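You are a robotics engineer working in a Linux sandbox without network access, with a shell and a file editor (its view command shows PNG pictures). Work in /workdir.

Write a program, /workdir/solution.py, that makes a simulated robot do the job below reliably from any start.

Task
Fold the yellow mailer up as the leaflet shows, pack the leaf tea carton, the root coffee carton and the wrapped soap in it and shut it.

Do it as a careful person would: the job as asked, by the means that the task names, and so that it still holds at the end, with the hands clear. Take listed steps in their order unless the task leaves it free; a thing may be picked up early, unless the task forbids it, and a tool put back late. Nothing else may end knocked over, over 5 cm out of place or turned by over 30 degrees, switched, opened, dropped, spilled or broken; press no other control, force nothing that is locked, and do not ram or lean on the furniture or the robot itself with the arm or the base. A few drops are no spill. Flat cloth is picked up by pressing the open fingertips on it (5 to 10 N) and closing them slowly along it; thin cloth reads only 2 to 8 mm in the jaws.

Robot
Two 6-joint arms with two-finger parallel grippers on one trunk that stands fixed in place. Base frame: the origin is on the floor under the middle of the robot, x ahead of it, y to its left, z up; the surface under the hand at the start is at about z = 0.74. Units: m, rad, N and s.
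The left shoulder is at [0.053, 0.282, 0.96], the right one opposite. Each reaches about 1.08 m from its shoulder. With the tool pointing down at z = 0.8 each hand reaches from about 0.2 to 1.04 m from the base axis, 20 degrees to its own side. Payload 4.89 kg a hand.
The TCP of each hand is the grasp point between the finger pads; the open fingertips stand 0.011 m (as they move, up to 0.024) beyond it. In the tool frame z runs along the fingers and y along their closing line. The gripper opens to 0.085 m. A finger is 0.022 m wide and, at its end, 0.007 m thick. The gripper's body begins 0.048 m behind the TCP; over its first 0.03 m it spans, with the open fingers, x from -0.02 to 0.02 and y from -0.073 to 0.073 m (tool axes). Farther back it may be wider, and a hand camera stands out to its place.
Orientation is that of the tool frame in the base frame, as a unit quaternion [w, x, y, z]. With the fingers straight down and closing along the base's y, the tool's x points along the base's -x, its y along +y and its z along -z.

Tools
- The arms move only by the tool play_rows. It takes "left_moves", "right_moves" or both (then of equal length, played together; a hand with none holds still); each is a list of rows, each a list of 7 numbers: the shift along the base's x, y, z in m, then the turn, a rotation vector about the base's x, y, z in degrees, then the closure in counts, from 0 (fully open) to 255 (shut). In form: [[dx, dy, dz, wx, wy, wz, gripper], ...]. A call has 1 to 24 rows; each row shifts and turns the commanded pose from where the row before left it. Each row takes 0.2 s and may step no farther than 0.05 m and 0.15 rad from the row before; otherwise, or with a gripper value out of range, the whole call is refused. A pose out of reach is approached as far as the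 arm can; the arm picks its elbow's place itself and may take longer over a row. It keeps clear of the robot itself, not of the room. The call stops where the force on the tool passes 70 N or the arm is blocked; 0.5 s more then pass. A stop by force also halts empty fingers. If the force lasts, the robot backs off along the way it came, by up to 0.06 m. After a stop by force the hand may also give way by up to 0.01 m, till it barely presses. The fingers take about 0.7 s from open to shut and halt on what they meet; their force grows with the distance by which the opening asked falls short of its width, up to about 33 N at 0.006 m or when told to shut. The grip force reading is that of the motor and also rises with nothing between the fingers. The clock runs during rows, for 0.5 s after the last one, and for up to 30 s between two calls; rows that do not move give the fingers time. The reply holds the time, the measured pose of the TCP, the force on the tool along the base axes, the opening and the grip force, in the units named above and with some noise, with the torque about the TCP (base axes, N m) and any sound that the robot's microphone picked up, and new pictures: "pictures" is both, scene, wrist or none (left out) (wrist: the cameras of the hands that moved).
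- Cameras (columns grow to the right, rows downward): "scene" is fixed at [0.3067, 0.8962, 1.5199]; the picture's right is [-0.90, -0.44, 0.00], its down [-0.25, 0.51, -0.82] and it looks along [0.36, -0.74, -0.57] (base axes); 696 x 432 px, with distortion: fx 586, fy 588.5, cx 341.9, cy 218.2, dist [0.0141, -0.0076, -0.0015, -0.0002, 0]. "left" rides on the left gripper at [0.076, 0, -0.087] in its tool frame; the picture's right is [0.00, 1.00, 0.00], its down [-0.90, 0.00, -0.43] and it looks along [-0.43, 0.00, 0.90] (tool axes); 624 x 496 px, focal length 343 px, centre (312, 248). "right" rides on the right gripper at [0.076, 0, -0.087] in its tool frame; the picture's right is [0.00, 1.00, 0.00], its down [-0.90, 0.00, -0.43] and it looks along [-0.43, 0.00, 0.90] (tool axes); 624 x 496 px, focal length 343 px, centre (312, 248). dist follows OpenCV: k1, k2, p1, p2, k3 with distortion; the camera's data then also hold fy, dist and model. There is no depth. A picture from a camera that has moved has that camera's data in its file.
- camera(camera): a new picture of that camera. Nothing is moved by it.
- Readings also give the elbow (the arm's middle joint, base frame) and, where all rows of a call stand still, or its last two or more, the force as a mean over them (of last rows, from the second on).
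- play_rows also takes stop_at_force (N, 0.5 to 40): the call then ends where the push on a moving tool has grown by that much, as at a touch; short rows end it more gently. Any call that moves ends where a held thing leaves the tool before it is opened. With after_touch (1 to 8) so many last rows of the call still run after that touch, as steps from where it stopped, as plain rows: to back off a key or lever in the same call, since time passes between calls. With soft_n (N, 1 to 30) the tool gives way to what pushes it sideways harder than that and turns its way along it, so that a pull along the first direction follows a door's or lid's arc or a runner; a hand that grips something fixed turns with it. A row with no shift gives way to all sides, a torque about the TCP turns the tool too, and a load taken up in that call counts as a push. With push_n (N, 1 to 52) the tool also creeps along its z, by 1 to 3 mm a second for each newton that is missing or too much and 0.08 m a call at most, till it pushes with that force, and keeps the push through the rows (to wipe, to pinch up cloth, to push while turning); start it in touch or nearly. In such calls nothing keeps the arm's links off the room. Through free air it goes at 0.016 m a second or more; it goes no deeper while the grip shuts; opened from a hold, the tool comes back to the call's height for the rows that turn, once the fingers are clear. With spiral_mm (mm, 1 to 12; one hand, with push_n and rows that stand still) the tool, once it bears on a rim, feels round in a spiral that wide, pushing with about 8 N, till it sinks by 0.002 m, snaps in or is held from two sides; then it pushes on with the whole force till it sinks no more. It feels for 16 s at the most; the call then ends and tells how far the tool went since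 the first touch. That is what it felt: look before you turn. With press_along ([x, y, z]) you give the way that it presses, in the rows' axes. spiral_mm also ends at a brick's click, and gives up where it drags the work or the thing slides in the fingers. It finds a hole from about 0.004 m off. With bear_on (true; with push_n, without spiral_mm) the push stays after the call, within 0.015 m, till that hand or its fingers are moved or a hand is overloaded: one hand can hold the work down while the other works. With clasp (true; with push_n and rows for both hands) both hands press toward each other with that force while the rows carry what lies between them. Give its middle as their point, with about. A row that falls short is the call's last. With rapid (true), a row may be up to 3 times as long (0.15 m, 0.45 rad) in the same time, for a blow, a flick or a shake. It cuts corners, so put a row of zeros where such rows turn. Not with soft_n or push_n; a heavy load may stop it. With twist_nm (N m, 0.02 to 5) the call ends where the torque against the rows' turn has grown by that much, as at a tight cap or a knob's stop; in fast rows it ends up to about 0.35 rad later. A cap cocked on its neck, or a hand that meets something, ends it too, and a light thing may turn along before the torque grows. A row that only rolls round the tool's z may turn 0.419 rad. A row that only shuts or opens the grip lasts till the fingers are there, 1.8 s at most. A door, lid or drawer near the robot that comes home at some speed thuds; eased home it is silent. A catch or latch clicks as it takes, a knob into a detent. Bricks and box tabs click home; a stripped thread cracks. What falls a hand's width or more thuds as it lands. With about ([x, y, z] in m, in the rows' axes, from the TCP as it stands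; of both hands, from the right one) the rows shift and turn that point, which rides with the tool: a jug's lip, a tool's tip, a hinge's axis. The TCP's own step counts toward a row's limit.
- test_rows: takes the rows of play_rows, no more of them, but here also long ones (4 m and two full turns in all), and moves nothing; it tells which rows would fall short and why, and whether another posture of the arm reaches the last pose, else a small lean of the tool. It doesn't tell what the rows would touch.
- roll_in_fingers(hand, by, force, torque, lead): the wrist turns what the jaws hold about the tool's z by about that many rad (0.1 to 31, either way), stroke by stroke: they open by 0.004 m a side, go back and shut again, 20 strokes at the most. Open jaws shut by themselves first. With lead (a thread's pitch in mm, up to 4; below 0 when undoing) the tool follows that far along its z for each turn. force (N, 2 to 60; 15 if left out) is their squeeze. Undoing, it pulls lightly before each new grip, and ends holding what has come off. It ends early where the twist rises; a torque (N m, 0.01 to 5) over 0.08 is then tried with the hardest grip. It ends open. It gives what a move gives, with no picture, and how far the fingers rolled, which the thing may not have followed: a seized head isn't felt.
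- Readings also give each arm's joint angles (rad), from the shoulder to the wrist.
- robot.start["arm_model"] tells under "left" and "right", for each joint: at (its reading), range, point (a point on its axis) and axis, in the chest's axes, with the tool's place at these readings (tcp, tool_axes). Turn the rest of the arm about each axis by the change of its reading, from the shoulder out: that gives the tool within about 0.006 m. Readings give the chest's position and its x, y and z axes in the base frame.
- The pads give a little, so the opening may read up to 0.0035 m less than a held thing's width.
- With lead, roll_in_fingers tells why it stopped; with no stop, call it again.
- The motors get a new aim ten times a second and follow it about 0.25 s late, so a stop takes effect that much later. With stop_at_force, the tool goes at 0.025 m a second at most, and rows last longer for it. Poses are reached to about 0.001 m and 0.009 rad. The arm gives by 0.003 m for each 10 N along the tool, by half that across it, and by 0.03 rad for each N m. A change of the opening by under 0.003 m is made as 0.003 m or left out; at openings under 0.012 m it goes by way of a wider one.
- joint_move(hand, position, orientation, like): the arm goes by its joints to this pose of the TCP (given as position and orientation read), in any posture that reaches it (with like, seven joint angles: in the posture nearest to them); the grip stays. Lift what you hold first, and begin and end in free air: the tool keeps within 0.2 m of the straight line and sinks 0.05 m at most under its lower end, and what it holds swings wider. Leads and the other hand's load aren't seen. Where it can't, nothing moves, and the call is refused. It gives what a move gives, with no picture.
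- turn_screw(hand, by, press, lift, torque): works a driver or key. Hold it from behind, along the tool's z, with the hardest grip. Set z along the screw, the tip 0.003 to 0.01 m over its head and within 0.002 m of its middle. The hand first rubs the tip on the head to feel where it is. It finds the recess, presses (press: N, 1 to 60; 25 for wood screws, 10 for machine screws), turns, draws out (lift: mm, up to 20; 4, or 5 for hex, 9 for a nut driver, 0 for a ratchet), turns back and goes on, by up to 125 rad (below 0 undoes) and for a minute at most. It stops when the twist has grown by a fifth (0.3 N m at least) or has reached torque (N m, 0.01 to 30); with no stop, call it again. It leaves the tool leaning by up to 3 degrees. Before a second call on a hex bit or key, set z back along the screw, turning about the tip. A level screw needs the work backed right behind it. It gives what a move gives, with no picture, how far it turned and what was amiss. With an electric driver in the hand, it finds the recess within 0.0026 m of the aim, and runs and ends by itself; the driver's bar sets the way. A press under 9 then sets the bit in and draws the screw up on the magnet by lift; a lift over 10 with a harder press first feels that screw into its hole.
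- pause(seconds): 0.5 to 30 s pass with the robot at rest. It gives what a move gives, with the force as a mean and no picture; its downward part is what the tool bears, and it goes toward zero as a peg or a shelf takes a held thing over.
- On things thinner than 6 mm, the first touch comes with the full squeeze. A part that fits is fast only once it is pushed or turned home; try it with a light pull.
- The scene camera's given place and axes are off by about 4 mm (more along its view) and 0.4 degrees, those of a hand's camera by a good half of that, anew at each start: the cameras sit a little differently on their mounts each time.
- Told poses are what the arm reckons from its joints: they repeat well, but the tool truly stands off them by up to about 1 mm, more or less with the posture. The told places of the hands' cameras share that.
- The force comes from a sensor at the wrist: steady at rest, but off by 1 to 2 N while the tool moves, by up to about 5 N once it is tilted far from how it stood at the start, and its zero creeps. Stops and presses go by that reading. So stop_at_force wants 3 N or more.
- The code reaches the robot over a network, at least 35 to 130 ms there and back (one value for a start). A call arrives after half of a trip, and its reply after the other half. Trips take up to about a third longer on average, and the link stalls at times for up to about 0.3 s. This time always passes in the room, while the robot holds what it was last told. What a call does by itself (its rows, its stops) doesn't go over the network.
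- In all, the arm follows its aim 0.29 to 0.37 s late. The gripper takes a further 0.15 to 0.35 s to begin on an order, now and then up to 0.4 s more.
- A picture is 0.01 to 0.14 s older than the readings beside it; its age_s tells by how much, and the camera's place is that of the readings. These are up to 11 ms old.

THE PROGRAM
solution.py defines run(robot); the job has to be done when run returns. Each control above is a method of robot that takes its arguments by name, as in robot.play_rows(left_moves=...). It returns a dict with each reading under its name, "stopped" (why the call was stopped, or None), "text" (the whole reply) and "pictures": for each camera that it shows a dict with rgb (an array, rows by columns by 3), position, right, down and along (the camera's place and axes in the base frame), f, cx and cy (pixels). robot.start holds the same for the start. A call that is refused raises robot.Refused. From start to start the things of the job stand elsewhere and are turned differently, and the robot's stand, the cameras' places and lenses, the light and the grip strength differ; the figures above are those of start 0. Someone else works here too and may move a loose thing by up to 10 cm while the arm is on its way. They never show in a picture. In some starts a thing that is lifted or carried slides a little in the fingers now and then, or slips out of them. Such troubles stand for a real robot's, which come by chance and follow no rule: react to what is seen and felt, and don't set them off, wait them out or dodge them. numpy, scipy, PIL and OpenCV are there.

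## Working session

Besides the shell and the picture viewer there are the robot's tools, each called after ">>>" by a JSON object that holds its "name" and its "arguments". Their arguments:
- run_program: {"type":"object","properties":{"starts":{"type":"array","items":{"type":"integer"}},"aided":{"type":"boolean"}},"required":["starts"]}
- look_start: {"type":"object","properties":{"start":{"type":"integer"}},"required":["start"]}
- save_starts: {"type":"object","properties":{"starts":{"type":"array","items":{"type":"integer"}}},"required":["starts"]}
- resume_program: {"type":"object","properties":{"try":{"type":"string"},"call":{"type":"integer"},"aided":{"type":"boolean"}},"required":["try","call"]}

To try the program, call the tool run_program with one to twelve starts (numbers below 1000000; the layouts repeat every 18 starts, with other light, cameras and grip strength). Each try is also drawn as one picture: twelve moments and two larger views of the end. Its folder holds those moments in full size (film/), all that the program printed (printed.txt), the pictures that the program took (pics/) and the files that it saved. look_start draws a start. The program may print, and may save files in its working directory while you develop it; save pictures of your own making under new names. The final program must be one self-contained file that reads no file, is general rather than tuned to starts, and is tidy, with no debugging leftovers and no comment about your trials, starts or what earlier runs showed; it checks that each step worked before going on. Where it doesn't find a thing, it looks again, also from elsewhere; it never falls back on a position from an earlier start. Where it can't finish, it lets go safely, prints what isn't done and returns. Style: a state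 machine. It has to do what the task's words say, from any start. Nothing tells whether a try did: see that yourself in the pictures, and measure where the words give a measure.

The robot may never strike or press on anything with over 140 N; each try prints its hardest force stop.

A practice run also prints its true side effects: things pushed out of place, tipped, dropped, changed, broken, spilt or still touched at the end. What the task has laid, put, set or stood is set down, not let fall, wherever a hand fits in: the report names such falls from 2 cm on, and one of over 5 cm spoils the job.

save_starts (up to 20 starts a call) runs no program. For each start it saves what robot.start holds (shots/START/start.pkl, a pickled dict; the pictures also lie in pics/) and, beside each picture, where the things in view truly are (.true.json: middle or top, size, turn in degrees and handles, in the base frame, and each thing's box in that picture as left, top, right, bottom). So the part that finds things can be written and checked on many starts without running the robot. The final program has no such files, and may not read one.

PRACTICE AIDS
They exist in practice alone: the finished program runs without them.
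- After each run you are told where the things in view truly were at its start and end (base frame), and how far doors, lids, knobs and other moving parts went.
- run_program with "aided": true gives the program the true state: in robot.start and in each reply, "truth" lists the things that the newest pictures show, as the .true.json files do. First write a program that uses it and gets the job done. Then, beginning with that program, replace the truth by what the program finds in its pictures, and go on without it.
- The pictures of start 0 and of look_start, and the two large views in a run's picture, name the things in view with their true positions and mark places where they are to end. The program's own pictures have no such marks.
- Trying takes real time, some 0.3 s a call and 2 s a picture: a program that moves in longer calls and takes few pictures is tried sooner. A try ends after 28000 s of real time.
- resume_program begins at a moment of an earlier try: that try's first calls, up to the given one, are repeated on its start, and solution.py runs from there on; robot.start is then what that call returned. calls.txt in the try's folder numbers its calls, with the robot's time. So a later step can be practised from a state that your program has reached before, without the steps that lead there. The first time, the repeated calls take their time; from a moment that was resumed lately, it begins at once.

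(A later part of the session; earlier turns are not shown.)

```bash
cd /workdir && wc -l src/*.py && cat build.sh && cat dev/t_move.py && cat src/b_vision.py
```

```text
  162 src/a_model.py
  250 src/b_vision.py
  172 src/c_hands.py
  150 src/d_strokes.py
  775 src/e_job.py
 1509 total
#!/bin/bash
# build.sh final | build.sh STOP_ON_FAIL(0/1) [STOP_AFTER]
cd /workdir
if [ "$1" = final ]; then cat src/*.py > solution.py; else (cat src/*.py dev/debug.py; echo "STOP_ON_FAIL=$1; STOP_AFTER='$2'"; cat dev/extra.py 2>/dev/null) > solution.py; fi
python3 -m py_compile solution.py
# pretend the mailer was moved: does _fit_mailer reject / _refind recover?
exec(open('/workdir/dev/rl.py').read())
from multiprocessing import Pool
class H: pass
def one(name):
    cv2.setNumThreads(1); R=load(name); rng=np.random.default_rng(1); out=[]
    for f in [f for f in R.fits if f[0]=='fit' and not np.isnan(f[6][0])][::3]:
        V=[R.view(i) for i in f[2]]; a=rng.uniform(0,360); d=rng.uniform(15,100); g=f[6]+vec(d*cos(a),d*sin(a),rng.uniform(-15,15))
        j=Job.__new__(Job); j.hands=H(); j.hands.frame=g; j.folds=dict(f[4]); j.locked={'base'}
        ok=j._fit_mailer(V,g,j.folds); kind='track'
        if 'observe' in f[1] and not ok: ok=j._refind(V); kind='refind'
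        e=apart(j.place,f[6]); out.append((kind,bool(ok),bool(e<4 and abs(wrap(j.place[2]-f[6][2]))<2)))
        if ok!=out[-1][2] or kind=='refind' and not ok: print(name,f[1],kind,ok,round(d),(j.place-f[6]).round(1),flush=True)
    return out
import collections
with Pool(6) as p: print(collections.Counter(sum(p.map(one,sys.argv[1:]),[])))


# ---------------------------------------------------------------- seeing

SURE_MATCH = 1.32   # the score of a good that lies flat and face up
POOR_MATCH = 0.8    # ... and of one that lies any other way
FARTHEST = 1180     # nothing beyond this is within reach


class View:
    """A picture and the camera that took it."""

    def __init__(self, camera, picture, mount, table_rgb=None):
        self.camera = camera
        self.picture = picture
        self.mount = mount      # the camera's shift and turn on its mount, in its own axes
        self.table_rgb = table_rgb
        self.rgb = cv2.GaussianBlur(np.asarray(picture["rgb"], np.float32), (0, 0), 0.7)

    def project(self, points, mount=None):
        """Pixels of table-frame points."""
        picture, mount = self.picture, self.mount if mount is None else mount
        axes = np.array([picture["right"], picture["down"], picture["along"]])
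        position = 1000 * np.array(picture["position"]) - TABLE_TOP
        local = ((points - position) @ axes.T - mount[:3]) @ turn(*mount[3:])
        x, y = (np.clip(local[..., i] / np.maximum(local[..., 2], 1), -20, 20) for i in (0, 1))
        k1, k2, p1, p2, k3 = picture.get("dist", np.zeros(5))
        r2 = np.minimum(x * x + y * y, 1.5)
        radial = 1 + r2 * (k1 + r2 * (k2 + r2 * k3))
        x, y = (x * radial + 2 * p1 * x * y + p2 * (r2 + 2 * x * x),
                y * radial + 2 * p2 * x * y + p1 * (r2 + 2 * y * y))
        return np.stack([picture["f"] * x + picture["cx"], picture.get("fy", picture["f"]) * y + picture["cy"]], -1)

    def sample(self, image, points, outside=np.nan):
        """Values of an image of this view at a 2-D array of table-frame points."""
        pixels = self.project(points).astype(np.float32)
        return cv2.remap(image.astype(np.float32), pixels, None, cv2.INTER_LINEAR, borderValue=(outside,) * 3)

    def cover(self, faces):
        """Mask of the pixels that the faces cover."""
        mask = np.zeros(self.rgb.shape[:2], np.uint8)
        for face in faces:
            cv2.fillPoly(mask, [np.round(16 * self.project(face)).astype(np.int32)], 1, shift=4)
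        return mask

    def on_silhouette(self, faces):
        """Which of the faces' points lie on their silhouette and in the picture."""
        cover = cv2.morphologyEx(self.cover(faces), cv2.MORPH_CLOSE, np.ones((7, 7), np.uint8))
        core = cv2.erode(cover, np.ones((5, 5), np.uint8))
        return self.sample(core, np.vstack(faces)[None], outside=1)[0] < 0.5

    @cached_property
    def yellow(self):
        r, g, b = cv2.split(self.rgb)
        return (np.minimum(r, g) - b > 0.29 * np.maximum(r, g) + 2) & (g < 1.08 * r)

    def coloured(self, colour):
        """Mask of a colour, judged against the grey of the table."""
        r, g, b = cv2.split(self.rgb / self.table_rgb)
        if colour == "green":
            return (g > 1.13 * r + 0.02) & (g > 1.2 * b)
        if colour == "brown":
            return (r > 1.18 * g + 0.02) & (r - g > 0.8 * (g - b))
        if colour == "cream":
            warmth = np.interp(self.rgb[..., 1], [180, 225], [1.09, 0.95])     # glare bleaches it
            return (r > warmth * b) & (r > 0.94 * g) & (r < 1.16 * g) & ~self.yellow
        return (np.maximum(r, b) < 1.15 * g) & (np.minimum(r, b) > 0.85 * g) & (g < 1.35)


def edge_distance(mask):
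    """Signed distance in pixels from the mask's edge, positive outside."""
    inside, outside = (cv2.distanceTransform(m.astype(np.uint8), cv2.DIST_L2, 5) for m in (mask, ~mask))
    return cv2.GaussianBlur(np.where(mask, 0.5 - inside, outside - 0.5), (0, 0), 1.0)


def grid(xs, ys, z):
    return np.stack(np.meshgrid(xs, ys, [z], indexing="ij"), -1)[:, :, 0]


class Fit(NamedTuple):
    values: np.ndarray
    doubt: np.ndarray   # standard deviation of each value
    share: float        # part of the silhouette that lies on edges of the masks


def fit_silhouette(views, masks, faces_of, start, spread, mount_of=lambda view, values: None):
    """Adjust values, from start, till the silhouette of faces_of(values) lies on the edges of the masks.

    Hidden parts of the silhouette are outliers and drop out as the tolerance narrows. The masks may be
    a little fat or thin; that is fitted too.
    """
    fields = [edge_distance(mask) for mask in masks]
    start, spread = np.append(start, 0.0), np.append(spread, 0.3)
    values = start.copy()

    def misses(trial, chosen):
        points = np.vstack(faces_of(trial[:-1]))
        return trial[-1] + np.concatenate([
            ndimage.map_coordinates(field, view.project(points[keep], mount_of(view, trial)).T[::-1],
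                                    order=1, mode="nearest")
            for view, field, keep in zip(views, fields, chosen)])

    for tolerance in (16, 12, 8, 6, 4, 3, 2.5, 2.5):
        faces = faces_of(values[:-1])
        chosen = [view.on_silhouette(faces) for view in views]
        for _ in range(2):
            miss = misses(values, chosen)
            slopes = np.array([misses(values + nudge, chosen) - miss for nudge in 0.1 * np.eye(len(values))]) / 0.1
            weighted = slopes * np.maximum(1 - (miss / tolerance) ** 2, 0) ** 2 * (2.5 / tolerance) ** 2
            covariance = np.linalg.inv(weighted @ slopes.T + np.diag(spread ** -2))
            values = values - covariance @ (weighted @ miss + (values - start) / spread ** 2)
    share = np.sum(np.abs(miss) < 2) / max(len(miss), 1)
    return Fit(values[:-1], np.sqrt(np.diag(covariance))[:-1], share)


def search_mailer(views, folds, around, span, swing):
    """The place, within span mm and swing degrees of around, at which most of the mailer is seen as yellow."""
    faces = mailer_faces(vec(0, 0, 0), folds)
    points = np.vstack([face.mean(0) + 0.85 * (face[::8] - face.mean(0)) for face in faces])
    for shifts, turns in ((np.arange(-span, span + 1, 20), np.arange(-swing, swing + 1, 10)),
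                          (np.arange(-15, 16, 5), np.arange(-7.5, 8, 2.5))):
        spots, yaws = grid(around[0] + shifts, around[1] + shifts, 0).reshape(-1, 1, 3), around[2] + turns
        scores = np.array([sum(view.sample(view.yellow, spots + points @ turn(z=yaw).T, 0).mean(1) for view in views)
                           for yaw in yaws])
        best_yaw, best_spot = np.unravel_index(scores.argmax(), scores.shape)
        around = vec(*spots[best_spot, 0, :2], yaws[best_yaw])
    return around


def fit_mailer(views, place, folds, loose=()):
    """Fit the mailer's place, followed by the angles of the loose creases."""
    def faces_of(values):
        return mailer_faces(values[:3], {**folds, **dict(zip(loose, values[3:]))})

    return fit_silhouette(views, [view.yellow for view in views], faces_of,
                          [*place, *(folds.get(name, 0) for name in loose)], [30, 30, 15] + [15] * len(loose))


def explained(views, faces):
    """The part of the yellow on and adjoining the faces that they account for."""
    inside = total = 0
    for view in views:
        cover = cv2.dilate(view.cover(faces), np.ones((9, 9), np.uint8)) > 0
        patches, _ = ndimage.label(ndimage.binary_opening(view.yellow))
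        adjoining = np.isin(patches, patches[cover & (patches > 0)])
        inside, total = inside + np.sum(adjoining & cover), total + np.sum(adjoining)
    return inside / max(total, 1)


def calibrate(views, place):
    """Fit the flat blank's place, followed by how each camera sits on its mount."""
    def mount_of(view, values):
        return values[3:-1].reshape(-1, 6)[CAMERAS.index(view.camera)]

    return fit_silhouette(views, [view.yellow for view in views], lambda values: mailer_faces(values, {}),
                          [*place] + [0] * 6 * len(CAMERAS), [30, 30, 15] + [3, 3, 5, 0.3, 0.3, 0.3] * len(CAMERAS),
                          mount_of)


def likeliest_folds(views, place, folds, changes):
    """The change of crease angles that explains the yellow in the views best; the smallest one on a tie."""
    def score(change):
        faces = mailer_faces(place, {**folds, **change})
        agreement = sum(np.sum(view.yellow[view.cover(faces) > 0] - 0.35) for view in views)
        return agreement - 2 * sum(abs(angle - folds.get(name, 0)) for name, angle in change.items())

    return max(changes, key=score)


def measure_fold(views, place, folds, name):
    """The angle of one crease."""
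    rough = likeliest_folds(views, place, folds, [{name: angle} for angle in range(-30, 131, 10)])[name]
    return likeliest_folds(views, place, folds, [{name: rough + more} for more in range(-8, 9, 2)])[name]


def measure_folds(views, place, folds, locked):
    """The angles of all creases but the locked ones. The three of a side wall are first tried together."""
    folds = dict(folds)
    for hand in HANDS:
        if f"{hand} outer wall" not in locked:
            shapes = [side_folds(hand, outer, roll) for outer in range(0, 91, 15) for roll in range(0, 181, 30)]
            folds.update(likeliest_folds(views, place, folds, shapes))
    for name in PANELS:
        if name not in locked:
            folds[name] = measure_fold(views, place, folds, name)
    return folds


def spot_good(view, good, middle, span):
    """Best match of a good's top in a square of the table: (score, place)."""
    cell = 2.0
    xs, ys = (centre + np.arange(-span - 60, span + 60, cell) for centre in middle[:2])
    plane = grid(xs, ys, good.height)
    body, yellow, table = (view.sample(mask, plane, 0)
                           for mask in (view.coloured(good.colour), view.yellow, view.coloured("grey")))
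    window = np.arange(-56, 57, cell)
    best = (-np.inf, None)
    for yaw in range(-180, 180, 10):
        x, y, _ = np.moveaxis(seen_from(grid(window, window, 0), (0, 0, yaw)), -1, 0)
        beyond = np.maximum(np.abs(x) - good.length / 2, np.abs(y) - good.width / 2)
        from_flower = np.hypot(x + 0.3 * good.length, y)
        flower, face, ring = (mask.astype(np.float32) / mask.sum() for mask in (
            from_flower < 8, (beyond < 0) & (from_flower > 13), (beyond > 2) & (beyond < 14)))
        score = (cv2.filter2D(body, -1, face - 0.7 * ring) + cv2.filter2D(table, -1, 0.3 * ring)
                 + cv2.filter2D(yellow, -1, 0.4 * flower - face + 0.3 * ring))
        score[xs > FARTHEST] = 0
        i, j = np.unravel_index(score.argmax(), score.shape)
        if score[i, j] > best[0]:
            best = score[i, j], vec(xs[i], ys[j], yaw)
    return best


def find_good(views, good, middle, span, least_score=SURE_MATCH):
    """The place of a good within span of middle, or None."""
    score, place, view = max(((*spot_good(view, good, middle, span), view) for view in views),
                             key=lambda match: match[0])
    if score < least_score:
        return None
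    top = good.faces(place)[0]
    printed = view.cover([top.mean(0) + 0.85 * (top - top.mean(0))]) > 0
    mask = view.coloured(good.colour) | printed | (view.yellow & (view.cover([top]) > 0))
    mask = cv2.morphologyEx(mask.astype(np.uint8), cv2.MORPH_CLOSE, np.ones((5, 5), np.uint8)) > 0
    return fit_silhouette([view], [mask], good.faces, place, [5, 5, 10]).values


class Eyes:
    """The cameras, with what has been learnt of their mounts and of the table's colour in them."""

    def __init__(self, robot):
        self.robot = robot
        self.mounts = {camera: np.zeros(6) for camera in CAMERAS}
        self.table_rgb = {camera: np.ones(3, np.float32) for camera in CAMERAS}

    def look(self, *cameras):
        return [View(camera, self.robot.camera(camera=camera)["pictures"][camera],
                     self.mounts[camera], self.table_rgb[camera]) for camera in cameras or CAMERAS]

    def learn(self, views, place):
        """Calibrate on views of the flat blank, those views included; returns the blank's place."""
        fit = calibrate(views, place)
        if fit.share < 0.6:
            raise StepFailed("the views of the blank do not agree")
        around = placed(grid(np.arange(0, 200, 5), np.arange(-300, 301, 5), 0), (*fit.values[:2], 0))
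        for camera, mount in zip(CAMERAS, fit.values[3:].reshape(-1, 6)):
            self.mounts[camera][:] = mount
            colours = np.vstack([view.sample(view.rgb, around)[view.sample(view.yellow, around) == 0]
                                 for view in views if view.camera == camera])
            if len(colours):
                self.table_rgb[camera][:] = np.median(colours, axis=0)
        return fit.values[:3]
```

```bash
cd /workdir && cat src/a_model.py
```

```text
"""Fold the yellow mailer, pack tea, coffee and soap in it and shut it.

Lengths are in mm and angles in degrees. The table frame is the base frame raised to the table top.
The mailer's frame lies under the middle of its base, with x toward the lid and y to the left.
"""
import re
from contextlib import suppress
from enum import Enum
from functools import cached_property
from typing import NamedTuple

import cv2
import numpy as np
from scipy import ndimage
from scipy.spatial.transform import Rotation

TABLE_TOP = np.array([0.0, 0.0, 740.0])
HANDS = ("left", "right")
CAMERAS = ("scene", "left", "right")
SIDE = {"left": 1, "right": -1}
OTHER = {"left": "right", "right": "left"}


class StepFailed(Exception):
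    """A step did not have the effect that it should have."""


# ---------------------------------------------------------------- geometry

def vec(*values):
    return np.array(values, float)


def sin(angle):
    return np.sin(np.radians(angle))


def cos(angle):
    return np.cos(np.radians(angle))


def wrap(angle, period=360):
    return (angle + period / 2) % period - period / 2


def turn(x=0.0, y=0.0, z=0.0):
    """Rotation matrix of a rotation vector."""
    return cv2.Rodrigues(np.radians(vec(x, y, z)))[0]


def placed(points, place):
    """Points of a thing's own frame in the table frame; place is its (x, y, yaw)."""
    return points @ turn(z=place[2]).T + vec(place[0], place[1], 0)


def seen_from(points, place):
    """Points of the table frame in the frame of a thing at place."""
    return (points - vec(place[0], place[1], 0)) @ turn(z=place[2])


def apart(a, b):
    """The distance in plan between two points or places."""
    return np.linalg.norm((a - b)[..., :2], axis=-1)


def outline(corners, spacing=5.0):
    """Evenly spaced points round a polygon."""
    corners = np.array(corners, float)
    return np.vstack([np.linspace(a, b, int(np.linalg.norm(b - a) / spacing) + 1, endpoint=False)
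                      for a, b in zip(corners, np.roll(corners, -1, axis=0))])


# ---------------------------------------------------------------- the things

CARD = 3.0          # thickness of the card
HALF_DEPTH = 54.0   # base middle to the creases of the front and back wall
HALF_WIDTH = 98.3   # base middle to the creases of the side walls
HEIGHT = 62.5       # table to the lid's crease, once the back wall stands
LID = 104.0         # lid's crease to the flap's crease
LID_HALF = 87.3     # lid's middle to the wings' creases


class Panel(NamedTuple):
    parent: str
    crease: np.ndarray   # a point on the crease, on the flat blank
    axis: np.ndarray     # positive angles about it fold the panel up
    points: np.ndarray   # outline on the flat blank


def cut_blank():
    """The panels of the blank, parents first."""
    panels = {}

    def add(name, parent, crease, corners):
        points = outline([(x, y, CARD / 2) for x, y in corners])
        panels[name] = Panel(parent, vec(*crease, CARD / 2), np.sign(vec(crease[1], -crease[0], 0)), points)

    def both_halves(corners):
        return corners + [(x, -y) for x, y in reversed(corners)]

    add("base", "", (0, 0), both_halves([(-54, 98.3), (54, 98.3)]))
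    add("front wall", "base", (-54, 0), both_halves([(-54, 95), (-115, 95), (-115, 11), (-106, 6)]))
    add("back wall", "base", (54, 0), both_halves([(54, 95), (115, 95)]))
    add("lid", "back wall", (115, 0), both_halves([(115, 87.3), (219, 87.3)]))
    add("flap", "lid", (219, 0), both_halves([(219, 82.5), (255, 82.5), (266.5, 78), (272, 71), (274.5, 62)]))
    for hand, s in SIDE.items():
        def sided(corners, end=1):
            return [(end * x, s * y) for x, y in corners]

        ear = [(57, 95), (57, 145), (97, 145), (111, 120), (112, 95)]
        add(f"{hand} front ear", "front wall", (0, s * 95), sided(ear, -1))
        add(f"{hand} back ear", "back wall", (0, s * 95), sided(ear))
        add(f"{hand} wing", "lid", (0, s * 87.3),
            sided([(117, 87.3), (122, 104), (133, 118), (148, 131), (162, 139), (195, 139), (213, 87.3)]))
        add(f"{hand} outer wall", "base", (0, s * 98.3), sided([(-55, 98.3), (-55, 159.7), (55, 159.7), (55, 98.3)]))
        add(f"{hand} wall top", f"{hand} outer wall", (0, s * 159.7),
            sided([(-51, 159.7), (-51, 165.8), (51, 165.8), (51, 159.7)]))
        add(f"{hand} inner wall", f"{hand} wall top", (0, s * 165.8),
            sided([(-50.5, 165.8), (-48.5, 226), (48.5, 226), (50.5, 165.8)]))
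    return panels


PANELS = cut_blank()


def side_folds(hand, outer, roll):
    """The crease angles of a side wall that is raised by outer, with its inner wall rolled over by roll."""
    return {f"{hand} outer wall": outer, f"{hand} wall top": roll / 2, f"{hand} inner wall": roll / 2}


def mailer_faces(place, folds):
    """Outlines of all panels in the table frame; folds maps panel names to crease angles."""
    frames = {"": (turn(z=place[2]), vec(place[0], place[1], 0))}
    faces = []
    for name, panel in PANELS.items():
        axes, origin = frames[panel.parent]
        fold = turn(*panel.axis * folds.get(name, 0))
        axes, origin = frames[name] = axes @ fold, origin + axes @ (panel.crease - fold @ panel.crease)
        faces.append(panel.points @ axes.T + origin)
    return faces


class Good(NamedTuple):
    name: str
    colour: str
    length: float
    width: float
    height: float
    slot: int   # its place in the mailer: 1 left, -1 right, 0 in the middle

    def faces(self, place, floor=0.0):
        """Outlines of its top and its sides."""
        top = vec(*[(x * self.length / 2, y * self.width / 2, floor + self.height)
                    for x, y in ((1, 1), (1, -1), (-1, -1), (-1, 1))])
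        drop = vec(0, 0, self.height)
        sides = [[a, b, b - drop, a - drop] for a, b in zip(top, np.roll(top, 1, 0))]
        return [placed(outline(corners, 3), place) for corners in [top, *sides]]


GOODS = (Good("leaf tea carton", "green", 75, 42, 20, 1),
         Good("root coffee carton", "brown", 75, 42, 20, -1),
         Good("wrapped soap", "cream", 62, 40, 18, 0))
```

```bash
cd /workdir && cat src/c_hands.py src/d_strokes.py
```

```text
# ---------------------------------------------------------------- moving

DOWN = np.diag([-1.0, 1.0, -1.0])
PAD_HALF = 11.0     # half the width of a finger
FINGER = 13.0       # thickness of a finger
PAD_END = 4.7       # ... at its very end


def leaning(forward):
    """Fingers down, jaws across the mailer, the hand leaning back toward the robot."""
    return turn(y=-forward) @ DOWN


def splayed(s, outward, forward):
    """Like leaning, with the hand also leaning out to side s."""
    return turn(y=-forward) @ turn(x=-s * outward) @ DOWN


def sideways(s, dip):
    """Fingers pointing in from side s and dipping below level, jaws along the mailer's x."""
    return turn(x=-s * (90 - dip)) @ turn(z=90 * s) @ DOWN


def tip_reach(width):
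    """How far the fingertips stand beyond the TCP at this opening."""
    return 10.8 + 0.945 * (np.sqrt(57 ** 2 - (width / 2 - 5.2) ** 2) - 43.1)


class Pose(NamedTuple):
    tip: np.ndarray     # midway between the ends of the fingers
    axes: np.ndarray
    width: float

    @property
    def tcp(self):
        return self.tip - self.axes[:, 2] * tip_reach(self.width)

    def shifted(self, x=0.0, y=0.0, z=0.0):
        return self._replace(tip=self.tip + vec(x, y, z))

    def opened(self, width):
        return self._replace(width=width)

    def placed(self, place):
        return Pose(placed(self.tip, place), turn(z=place[2]) @ self.axes, self.width)

    def seen_from(self, place):
        return Pose(seen_from(self.tip, place), turn(z=-place[2]) @ self.axes, self.width)

    def at_height(self, z):
        return self.shifted(z=z - self.tip[2])

    def strikes(self, points):
        """Whether any of the points is in the hand or between its fingers."""
        x, y, z = ((points - self.tip) @ self.axes).T
        half_x = np.interp(-z, [35, 70, 100, 110], [13, 21, 21, 57])
        half_y = np.interp(-z, [38, 44, 90], [self.width / 2 + 14, self.width / 2 + 29, 74])
        return np.any((z < 1) & (np.abs(x) < half_x) & (np.abs(y) < half_y))

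    def turn_to(self, goal):
        return Rotation.from_matrix(goal.axes @ self.axes.T).as_rotvec(degrees=True)

    def toward(self, goal, part):
        return Pose(self.tip + part * (goal.tip - self.tip), turn(*part * self.turn_to(goal)) @ self.axes,
                    self.width + part * (goal.width - self.width))

    def row_to(self, goal):
        closure = int(np.clip(round(255 * (1 - goal.width / 85.3)), 0, 255))
        return ((goal.tcp - self.tcp) / 1000).tolist() + self.turn_to(goal).tolist() + [closure]


class Hands:
    """Moves the fingertips along paths of poses. Paths are given in the frame of the place `frame`."""

    ROWS_A_CALL = 24

    def __init__(self, robot):
        self.robot = robot
        self.reply = robot.start
        self.frame = vec(0, 0, 0)
        self.aim = {hand: self._measured(hand, self.width(hand)) for hand in HANDS}
        self.clicks = 0
        self.carrying = False

    def width(self, hand):
        return 1000 * self.reply[f"{hand}_width"]

    def grip(self, hand):
        return self.reply[f"{hand}_gripper_force"]

    def force(self, hand):
        return np.array(self.reply[f"{hand}_force"]) @ turn(z=self.frame[2])

    def pose(self, hand):
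        """Where the hand was last sent."""
        return self.aim[hand].seen_from(self.frame)

    def tip(self, hand):
        """Where the fingertips are."""
        return self._measured(hand, self.width(hand)).seen_from(self.frame).tip

    def pause(self, seconds):
        self._note(self.robot.pause(seconds=seconds))

    def reaches(self, hand, *path):
        poses = [self.aim[hand]] + [pose.placed(self.frame) for pose in path]
        rows = [a.row_to(b) for a, b in zip(poses, poses[1:])]
        return "fall short" not in self.robot.test_rows(**{f"{hand}_moves": rows})["text"]

    def move(self, hand, *path, **options):
        return self.move_both({hand: path}, **options)

    def drag(self, hand, goal, force, height):
        """Move across to goal, the fingertips bearing with force N on what is under them, then up to that height."""
        self.move(hand, goal.at_height(self.pose(hand).tip[2]), step=2.2, push_n=force)
        self.move(hand, goal.at_height(height))
        self.aim = {**self.aim, hand: self._measured(hand, goal.width)}

    def move_both(self, paths, step=45.0, swing=8.0, touch=None, **options):
        """Follow the paths, at most step mm and swing degrees a row.

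        With touch, the move ends where the push on the tool grows by that many N; tells whether it did.
        """
        legs = max(len(path) for path in paths.values())
        goals = [{**self.aim, **{hand: path[min(leg, len(path) - 1)].placed(self.frame)
                                 for hand, path in paths.items()}} for leg in range(legs)]
        moving, todo = list(paths), self._divide(goals, step, swing)
        if touch:
            options["stop_at_force"] = touch
        while todo:
            batch = todo[:self.ROWS_A_CALL]
            rows = {f"{hand}_moves": [a[hand].row_to(b[hand]) for a, b in zip([self.aim] + batch, batch)]
                    for hand in moving}
            self._note(self.robot.play_rows(**rows, **options))
            stopped, text = self.reply["stopped"], self.reply["text"]
            if not stopped and "out of reach" not in text:
                self.aim, todo = batch[-1], todo[len(batch):]
                continue
            row = re.search(r"stopped in row (\d+)", text)
            todo = todo[(int(row[1]) if row else len(batch)) - 1:]
            self.aim = {hand: self._measured(hand, todo[0][hand].width) for hand in HANDS}
            if "left the tool" in text and not self.carrying:
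                moving, todo = HANDS, self._divide(todo, step, swing)
            elif touch and stopped and "blocked" not in text:
                return True
            else:
                raise StepFailed(f"the arm could not finish its move ({stopped or 'out of reach'})")
        return False

    def _divide(self, goals, step, swing):
        """The aims of both hands after each row on the way through the goals."""
        aims = []
        for here, there in zip([self.aim] + goals, goals):
            count = 1
            for hand in HANDS:
                a, b = here[hand], there[hand]
                way, angle = np.linalg.norm(b.tip - a.tip), np.linalg.norm(a.turn_to(b))
                tcp_way = way + 0.45 * angle + 0.4 * abs(b.width - a.width)
                count = max(count, int(np.ceil(max(way / step, angle / swing, tcp_way / 48) - 1e-6)))
            aims += [{hand: here[hand].toward(there[hand], (i + 1) / count) for hand in HANDS} for i in range(count)]
        return aims

    def _measured(self, hand, width):
        axes = Rotation.from_quat(np.roll(self.reply[f"{hand}_orientation"], -1)).as_matrix()
        tcp = 1000 * np.array(self.reply[f"{hand}_position"]) - TABLE_TOP
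        return Pose(tcp + axes[:, 2] * tip_reach(width), axes, width)

    def _note(self, reply):
        self.reply = reply
        self.clicks += sum(line.count("click") for line in reply["text"].splitlines() if line.startswith("heard"))


# ---------------------------------------------------------------- strokes
# Poses in the mailer's frame. s is the side of the hand (1 left, -1 right) and u a distance toward that side.
# The pads grip the card too well to slide on it, so each stroke follows the arc of the panel that it folds.

ROLL_X = -10    # where along a side wall the hand rolls it in


def lookout(s):
    """From here the hand's camera sees the whole mailer."""
    return Pose(vec(0, s * 230, 160), sideways(s, 20), 85)


def stand_by(s, axes, width):
    """Room to turn the hand, beside the mailer."""
    return Pose(vec(-40, s * 220, 150), axes, width)


def overhead(y, x=0, z=280):
    """From here the hand's camera looks down on the goods."""
    return Pose(vec(x, y, z), DOWN, 85)


def on_base(x, y, axes, width):
    """Fingertips just touching the card where it lies on the table."""
    return Pose(vec(x, y, CARD + PAD_HALF * abs(axes[2, 0]) + (width / 2 + PAD_END) * abs(axes[2, 1])), axes, width)


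def pinning(s):
    """Shut fingers on the base, off its middle, clear of the walls."""
    return on_base(5, s * 36, splayed(s, 5, 10), 0)


def on_front_wall():
    """Both fingertips just touching the top of the front wall."""
    return Pose(vec(-HALF_DEPTH, 0, HEIGHT), leaning(6), 85)


def on_side_wall(s, u):
    """Both fingertips just touching the top of a rolled side wall."""
    return Pose(vec(-12, s * (u - PAD_HALF * sin(18)), 65 + PAD_HALF * cos(18)), sideways(s, 18), 60)


def behind_wall(end, angle, radius, y, axes):
    """Shut fingertips on the outer face of the back (end 1) or front (end -1) wall, folded by angle."""
    along, inward = vec(end * cos(angle), 0, sin(angle)), vec(-end * sin(angle), 0, cos(angle))
    stand_off = CARD / 2 + PAD_HALF * abs(axes[:, 0] @ inward) + PAD_END * abs(axes[:, 1] @ inward)
    return Pose(vec(end * HALF_DEPTH, y, CARD / 2) + radius * along - stand_off * inward, axes, 0)


def behind_lid(s, angle, u=78):
    """Shut fingers as a rod behind the flat lid and back wall, folded by angle."""
    return Pose(vec(HALF_DEPTH + 122 * cos(angle), s * u, 122 * sin(angle)), sideways(s, 25), 0)


def ear_strokes(s, end):
    """The way in that sweeps an ear round against its wall, and the way out."""
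    def at(inside, u, z, axes=splayed(s, 52, 8)):
        return Pose(vec(end * (HALF_DEPTH - inside), s * u, z), axes, 0)

    steep = splayed(s, 48, 14 if end > 0 else 0)
    way_in = [at(-54, 175, 35), at(-54, 116, 22), at(-38, 116, 22), at(-23, 124, 22), at(-8, 128, 23), at(14, 128, 25),
              at(30, 112, 25), at(34, 97, 27), at(36, 82, 30, steep), at(18, 66, 32, steep)]
    return way_in, [at(33, 82, 30, steep), at(30, 175, 35)]


def upright_stroke(s, end):
    """Brings a wall that has leant out upright again: the front by a push, the back by a pinch on the lid's wing,
    which also bends the wing back, out of the side wall's way."""
    if end < 0:
        return [Pose(vec(x, s * u, 50), splayed(s, 52, 8), 0)
                for x, u in ((-100, 150), (-100, 75), (-66, 75), (-66, 75), (-90, 75), (-90, 175))]
    astride = Pose(vec(0, s * 9, 120), sideways(s, 35), 85).placed(vec(HALF_DEPTH - 1, s * LID_HALF, -s * 22))
    way_in = [astride.shifted(x, s * u) for x, u in ((0, 100), (32, 100), (32, 40), (-8, 40), (-8, 0))]
    return [*way_in, *[astride.opened(width) for width in (50, 20, 0, 0, 0, 0, 0, 0, 0, 60, 60, 60)],
            astride.shifted(10, s * 80, 20).opened(60)]


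def inner_pad(s, x, u, z, outward, forward, width):
    """The pose that has the end of the inner finger's pad at x, u, z."""
    return Pose(vec(x, s * (u + width / 2 * cos(outward)), z - width / 2 * sin(outward)),
                splayed(s, outward, forward), width)


def raise_side_stroke(s):
    """Reaches under the overhanging side panel and stands it up."""
    def under(angle, x, gap, outward, forward, width=0):
        u, z = HALF_WIDTH + 104 * cos(angle) + gap * sin(angle), CARD / 2 + 104 * sin(angle) - gap * cos(angle)
        return inner_pad(s, x, u, z, outward, forward, width)

    return ([Pose(vec(-90, s * 200, 70), leaning(45), 0), under(0, -80, 42, 0, 45), under(0, -38, 42, 0, 45)]
            + [under(angle, -38, 28 - 0.3 * angle, 0.9 * angle, 45) for angle in range(0, 61, 6)]
            + [under(65, -25, 7, 50, 30), under(70, ROLL_X, 6, 45, 8), under(70, ROLL_X, 6, 45, 8, 30)]
            + [under(angle, ROLL_X, 6, 80 - angle / 2, 8, 60) for angle in range(70, 91, 5)])


def regain_side_stroke(s):
    """Stands up a side wall that is partly rolled and has sprung back, with the outer finger."""
    def behind(angle, outward=50, width=85, radius=48):
        u, z = HALF_WIDTH + radius * cos(angle) + 2 * sin(angle), radius * sin(angle)
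        return inner_pad(s, ROLL_X, u - width * cos(outward), z + width * sin(outward), outward, 8, width)

    return ([behind(32, radius=130)] + [behind(angle) for angle in range(30, 91, 6)]
            + [behind(90, 37, 54), behind(90, 15, 50), behind(90, 0, 48)])


def roll_side_stroke(s, start):
    """Rolls the inner wall over the ears from the angle start on, the jaws coming down astride the side wall."""
    def over(angle):
        radius = np.interp(angle, [0, 90, 150], [41, 42, 53])
        gap = np.interp(angle, [0, 60], [6, CARD / 2])
        u = np.interp(angle, [90, 180], [HALF_WIDTH, 92.2]) - radius * sin(angle) + gap * cos(angle)
        return inner_pad(s, ROLL_X, u, 63 + radius * cos(angle) + gap * sin(angle), max(0, 35 - 0.27 * angle), 8,
                         60 if angle < 105 else min(60, 102 - u))

    return [over(angle) for angle in (*range(start, 121, 10), *range(125, 161, 5))]


def on_wing(s, angle):
    """The near finger on the outside of a wing folded by angle; toward 160 the far one backs the lid."""
    corner, radius = (vec(-FINGER, 6), 47) if angle < 54 else (vec(-PAD_END, 0), 36.8) if angle < 90 else (vec(0, 0), 32.1)
    x = HALF_DEPTH - radius * sin(angle) + CARD / 2 * cos(angle) - corner[0]
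    u = LID_HALF + radius * cos(angle) + CARD / 2 * sin(angle) - corner[1] + PAD_HALF * sin(15)
    width = np.interp(angle, [110, 160], [42, HALF_DEPTH + CARD / 2 - x])
    return Pose(vec(x + width / 2, s * u, 118), sideways(s, 15), width)


def on_flap(s, angle, radius, width):
    """Jaws round the flap of the upright lid, folded by angle."""
    return Pose(vec(HALF_DEPTH - radius * sin(angle), s * 30, HEIGHT + LID + radius * cos(angle)),
                turn(y=-angle) @ sideways(s, 80), width)


def astride_flap(s, rise):
    """One finger on the lid, raised by rise, and one on the flap, which is bent in further as the lid sinks."""
    bend = np.interp(rise, [42, 55, 72, 85, 90], [115, 100, 74, 58, 46])
    slope, lean = bend - rise, max(0, bend / 2 - rise)
    crease = vec(HALF_DEPTH - LID * cos(rise), s * 10, HEIGHT + LID * sin(rise))
    corner, radius = (vec(-FINGER, 0, 6), 45) if slope < -36 else (vec(-PAD_END, 0, 0), 34.7) if slope < 0 else (0, 30)
    pad = crease - radius * vec(cos(slope), 0, sin(slope)) + CARD / 2 * vec(-sin(slope), 0, cos(slope)) - corner
    jaw_line, lid_normal = vec(cos(lean), 0, sin(lean)), vec(sin(rise), 0, cos(rise))
    width = max(34, (CARD / 2 + (crease - pad) @ lid_normal) / (jaw_line @ lid_normal))
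    return Pose(pad + jaw_line * width / 2, turn(y=-lean) @ sideways(s, 90), width)


def on_lid(s, rise, lean=0, width=60):
    """The far finger alone on the lid, raised by rise."""
    pad = vec(HALF_DEPTH, s * 10, HEIGHT) + turn(y=rise) @ vec(-74, 0, CARD / 2)
    return Pose(pad - width / 2 * vec(cos(lean), 0, sin(lean)), turn(y=-lean) @ sideways(s, 90), width)
```

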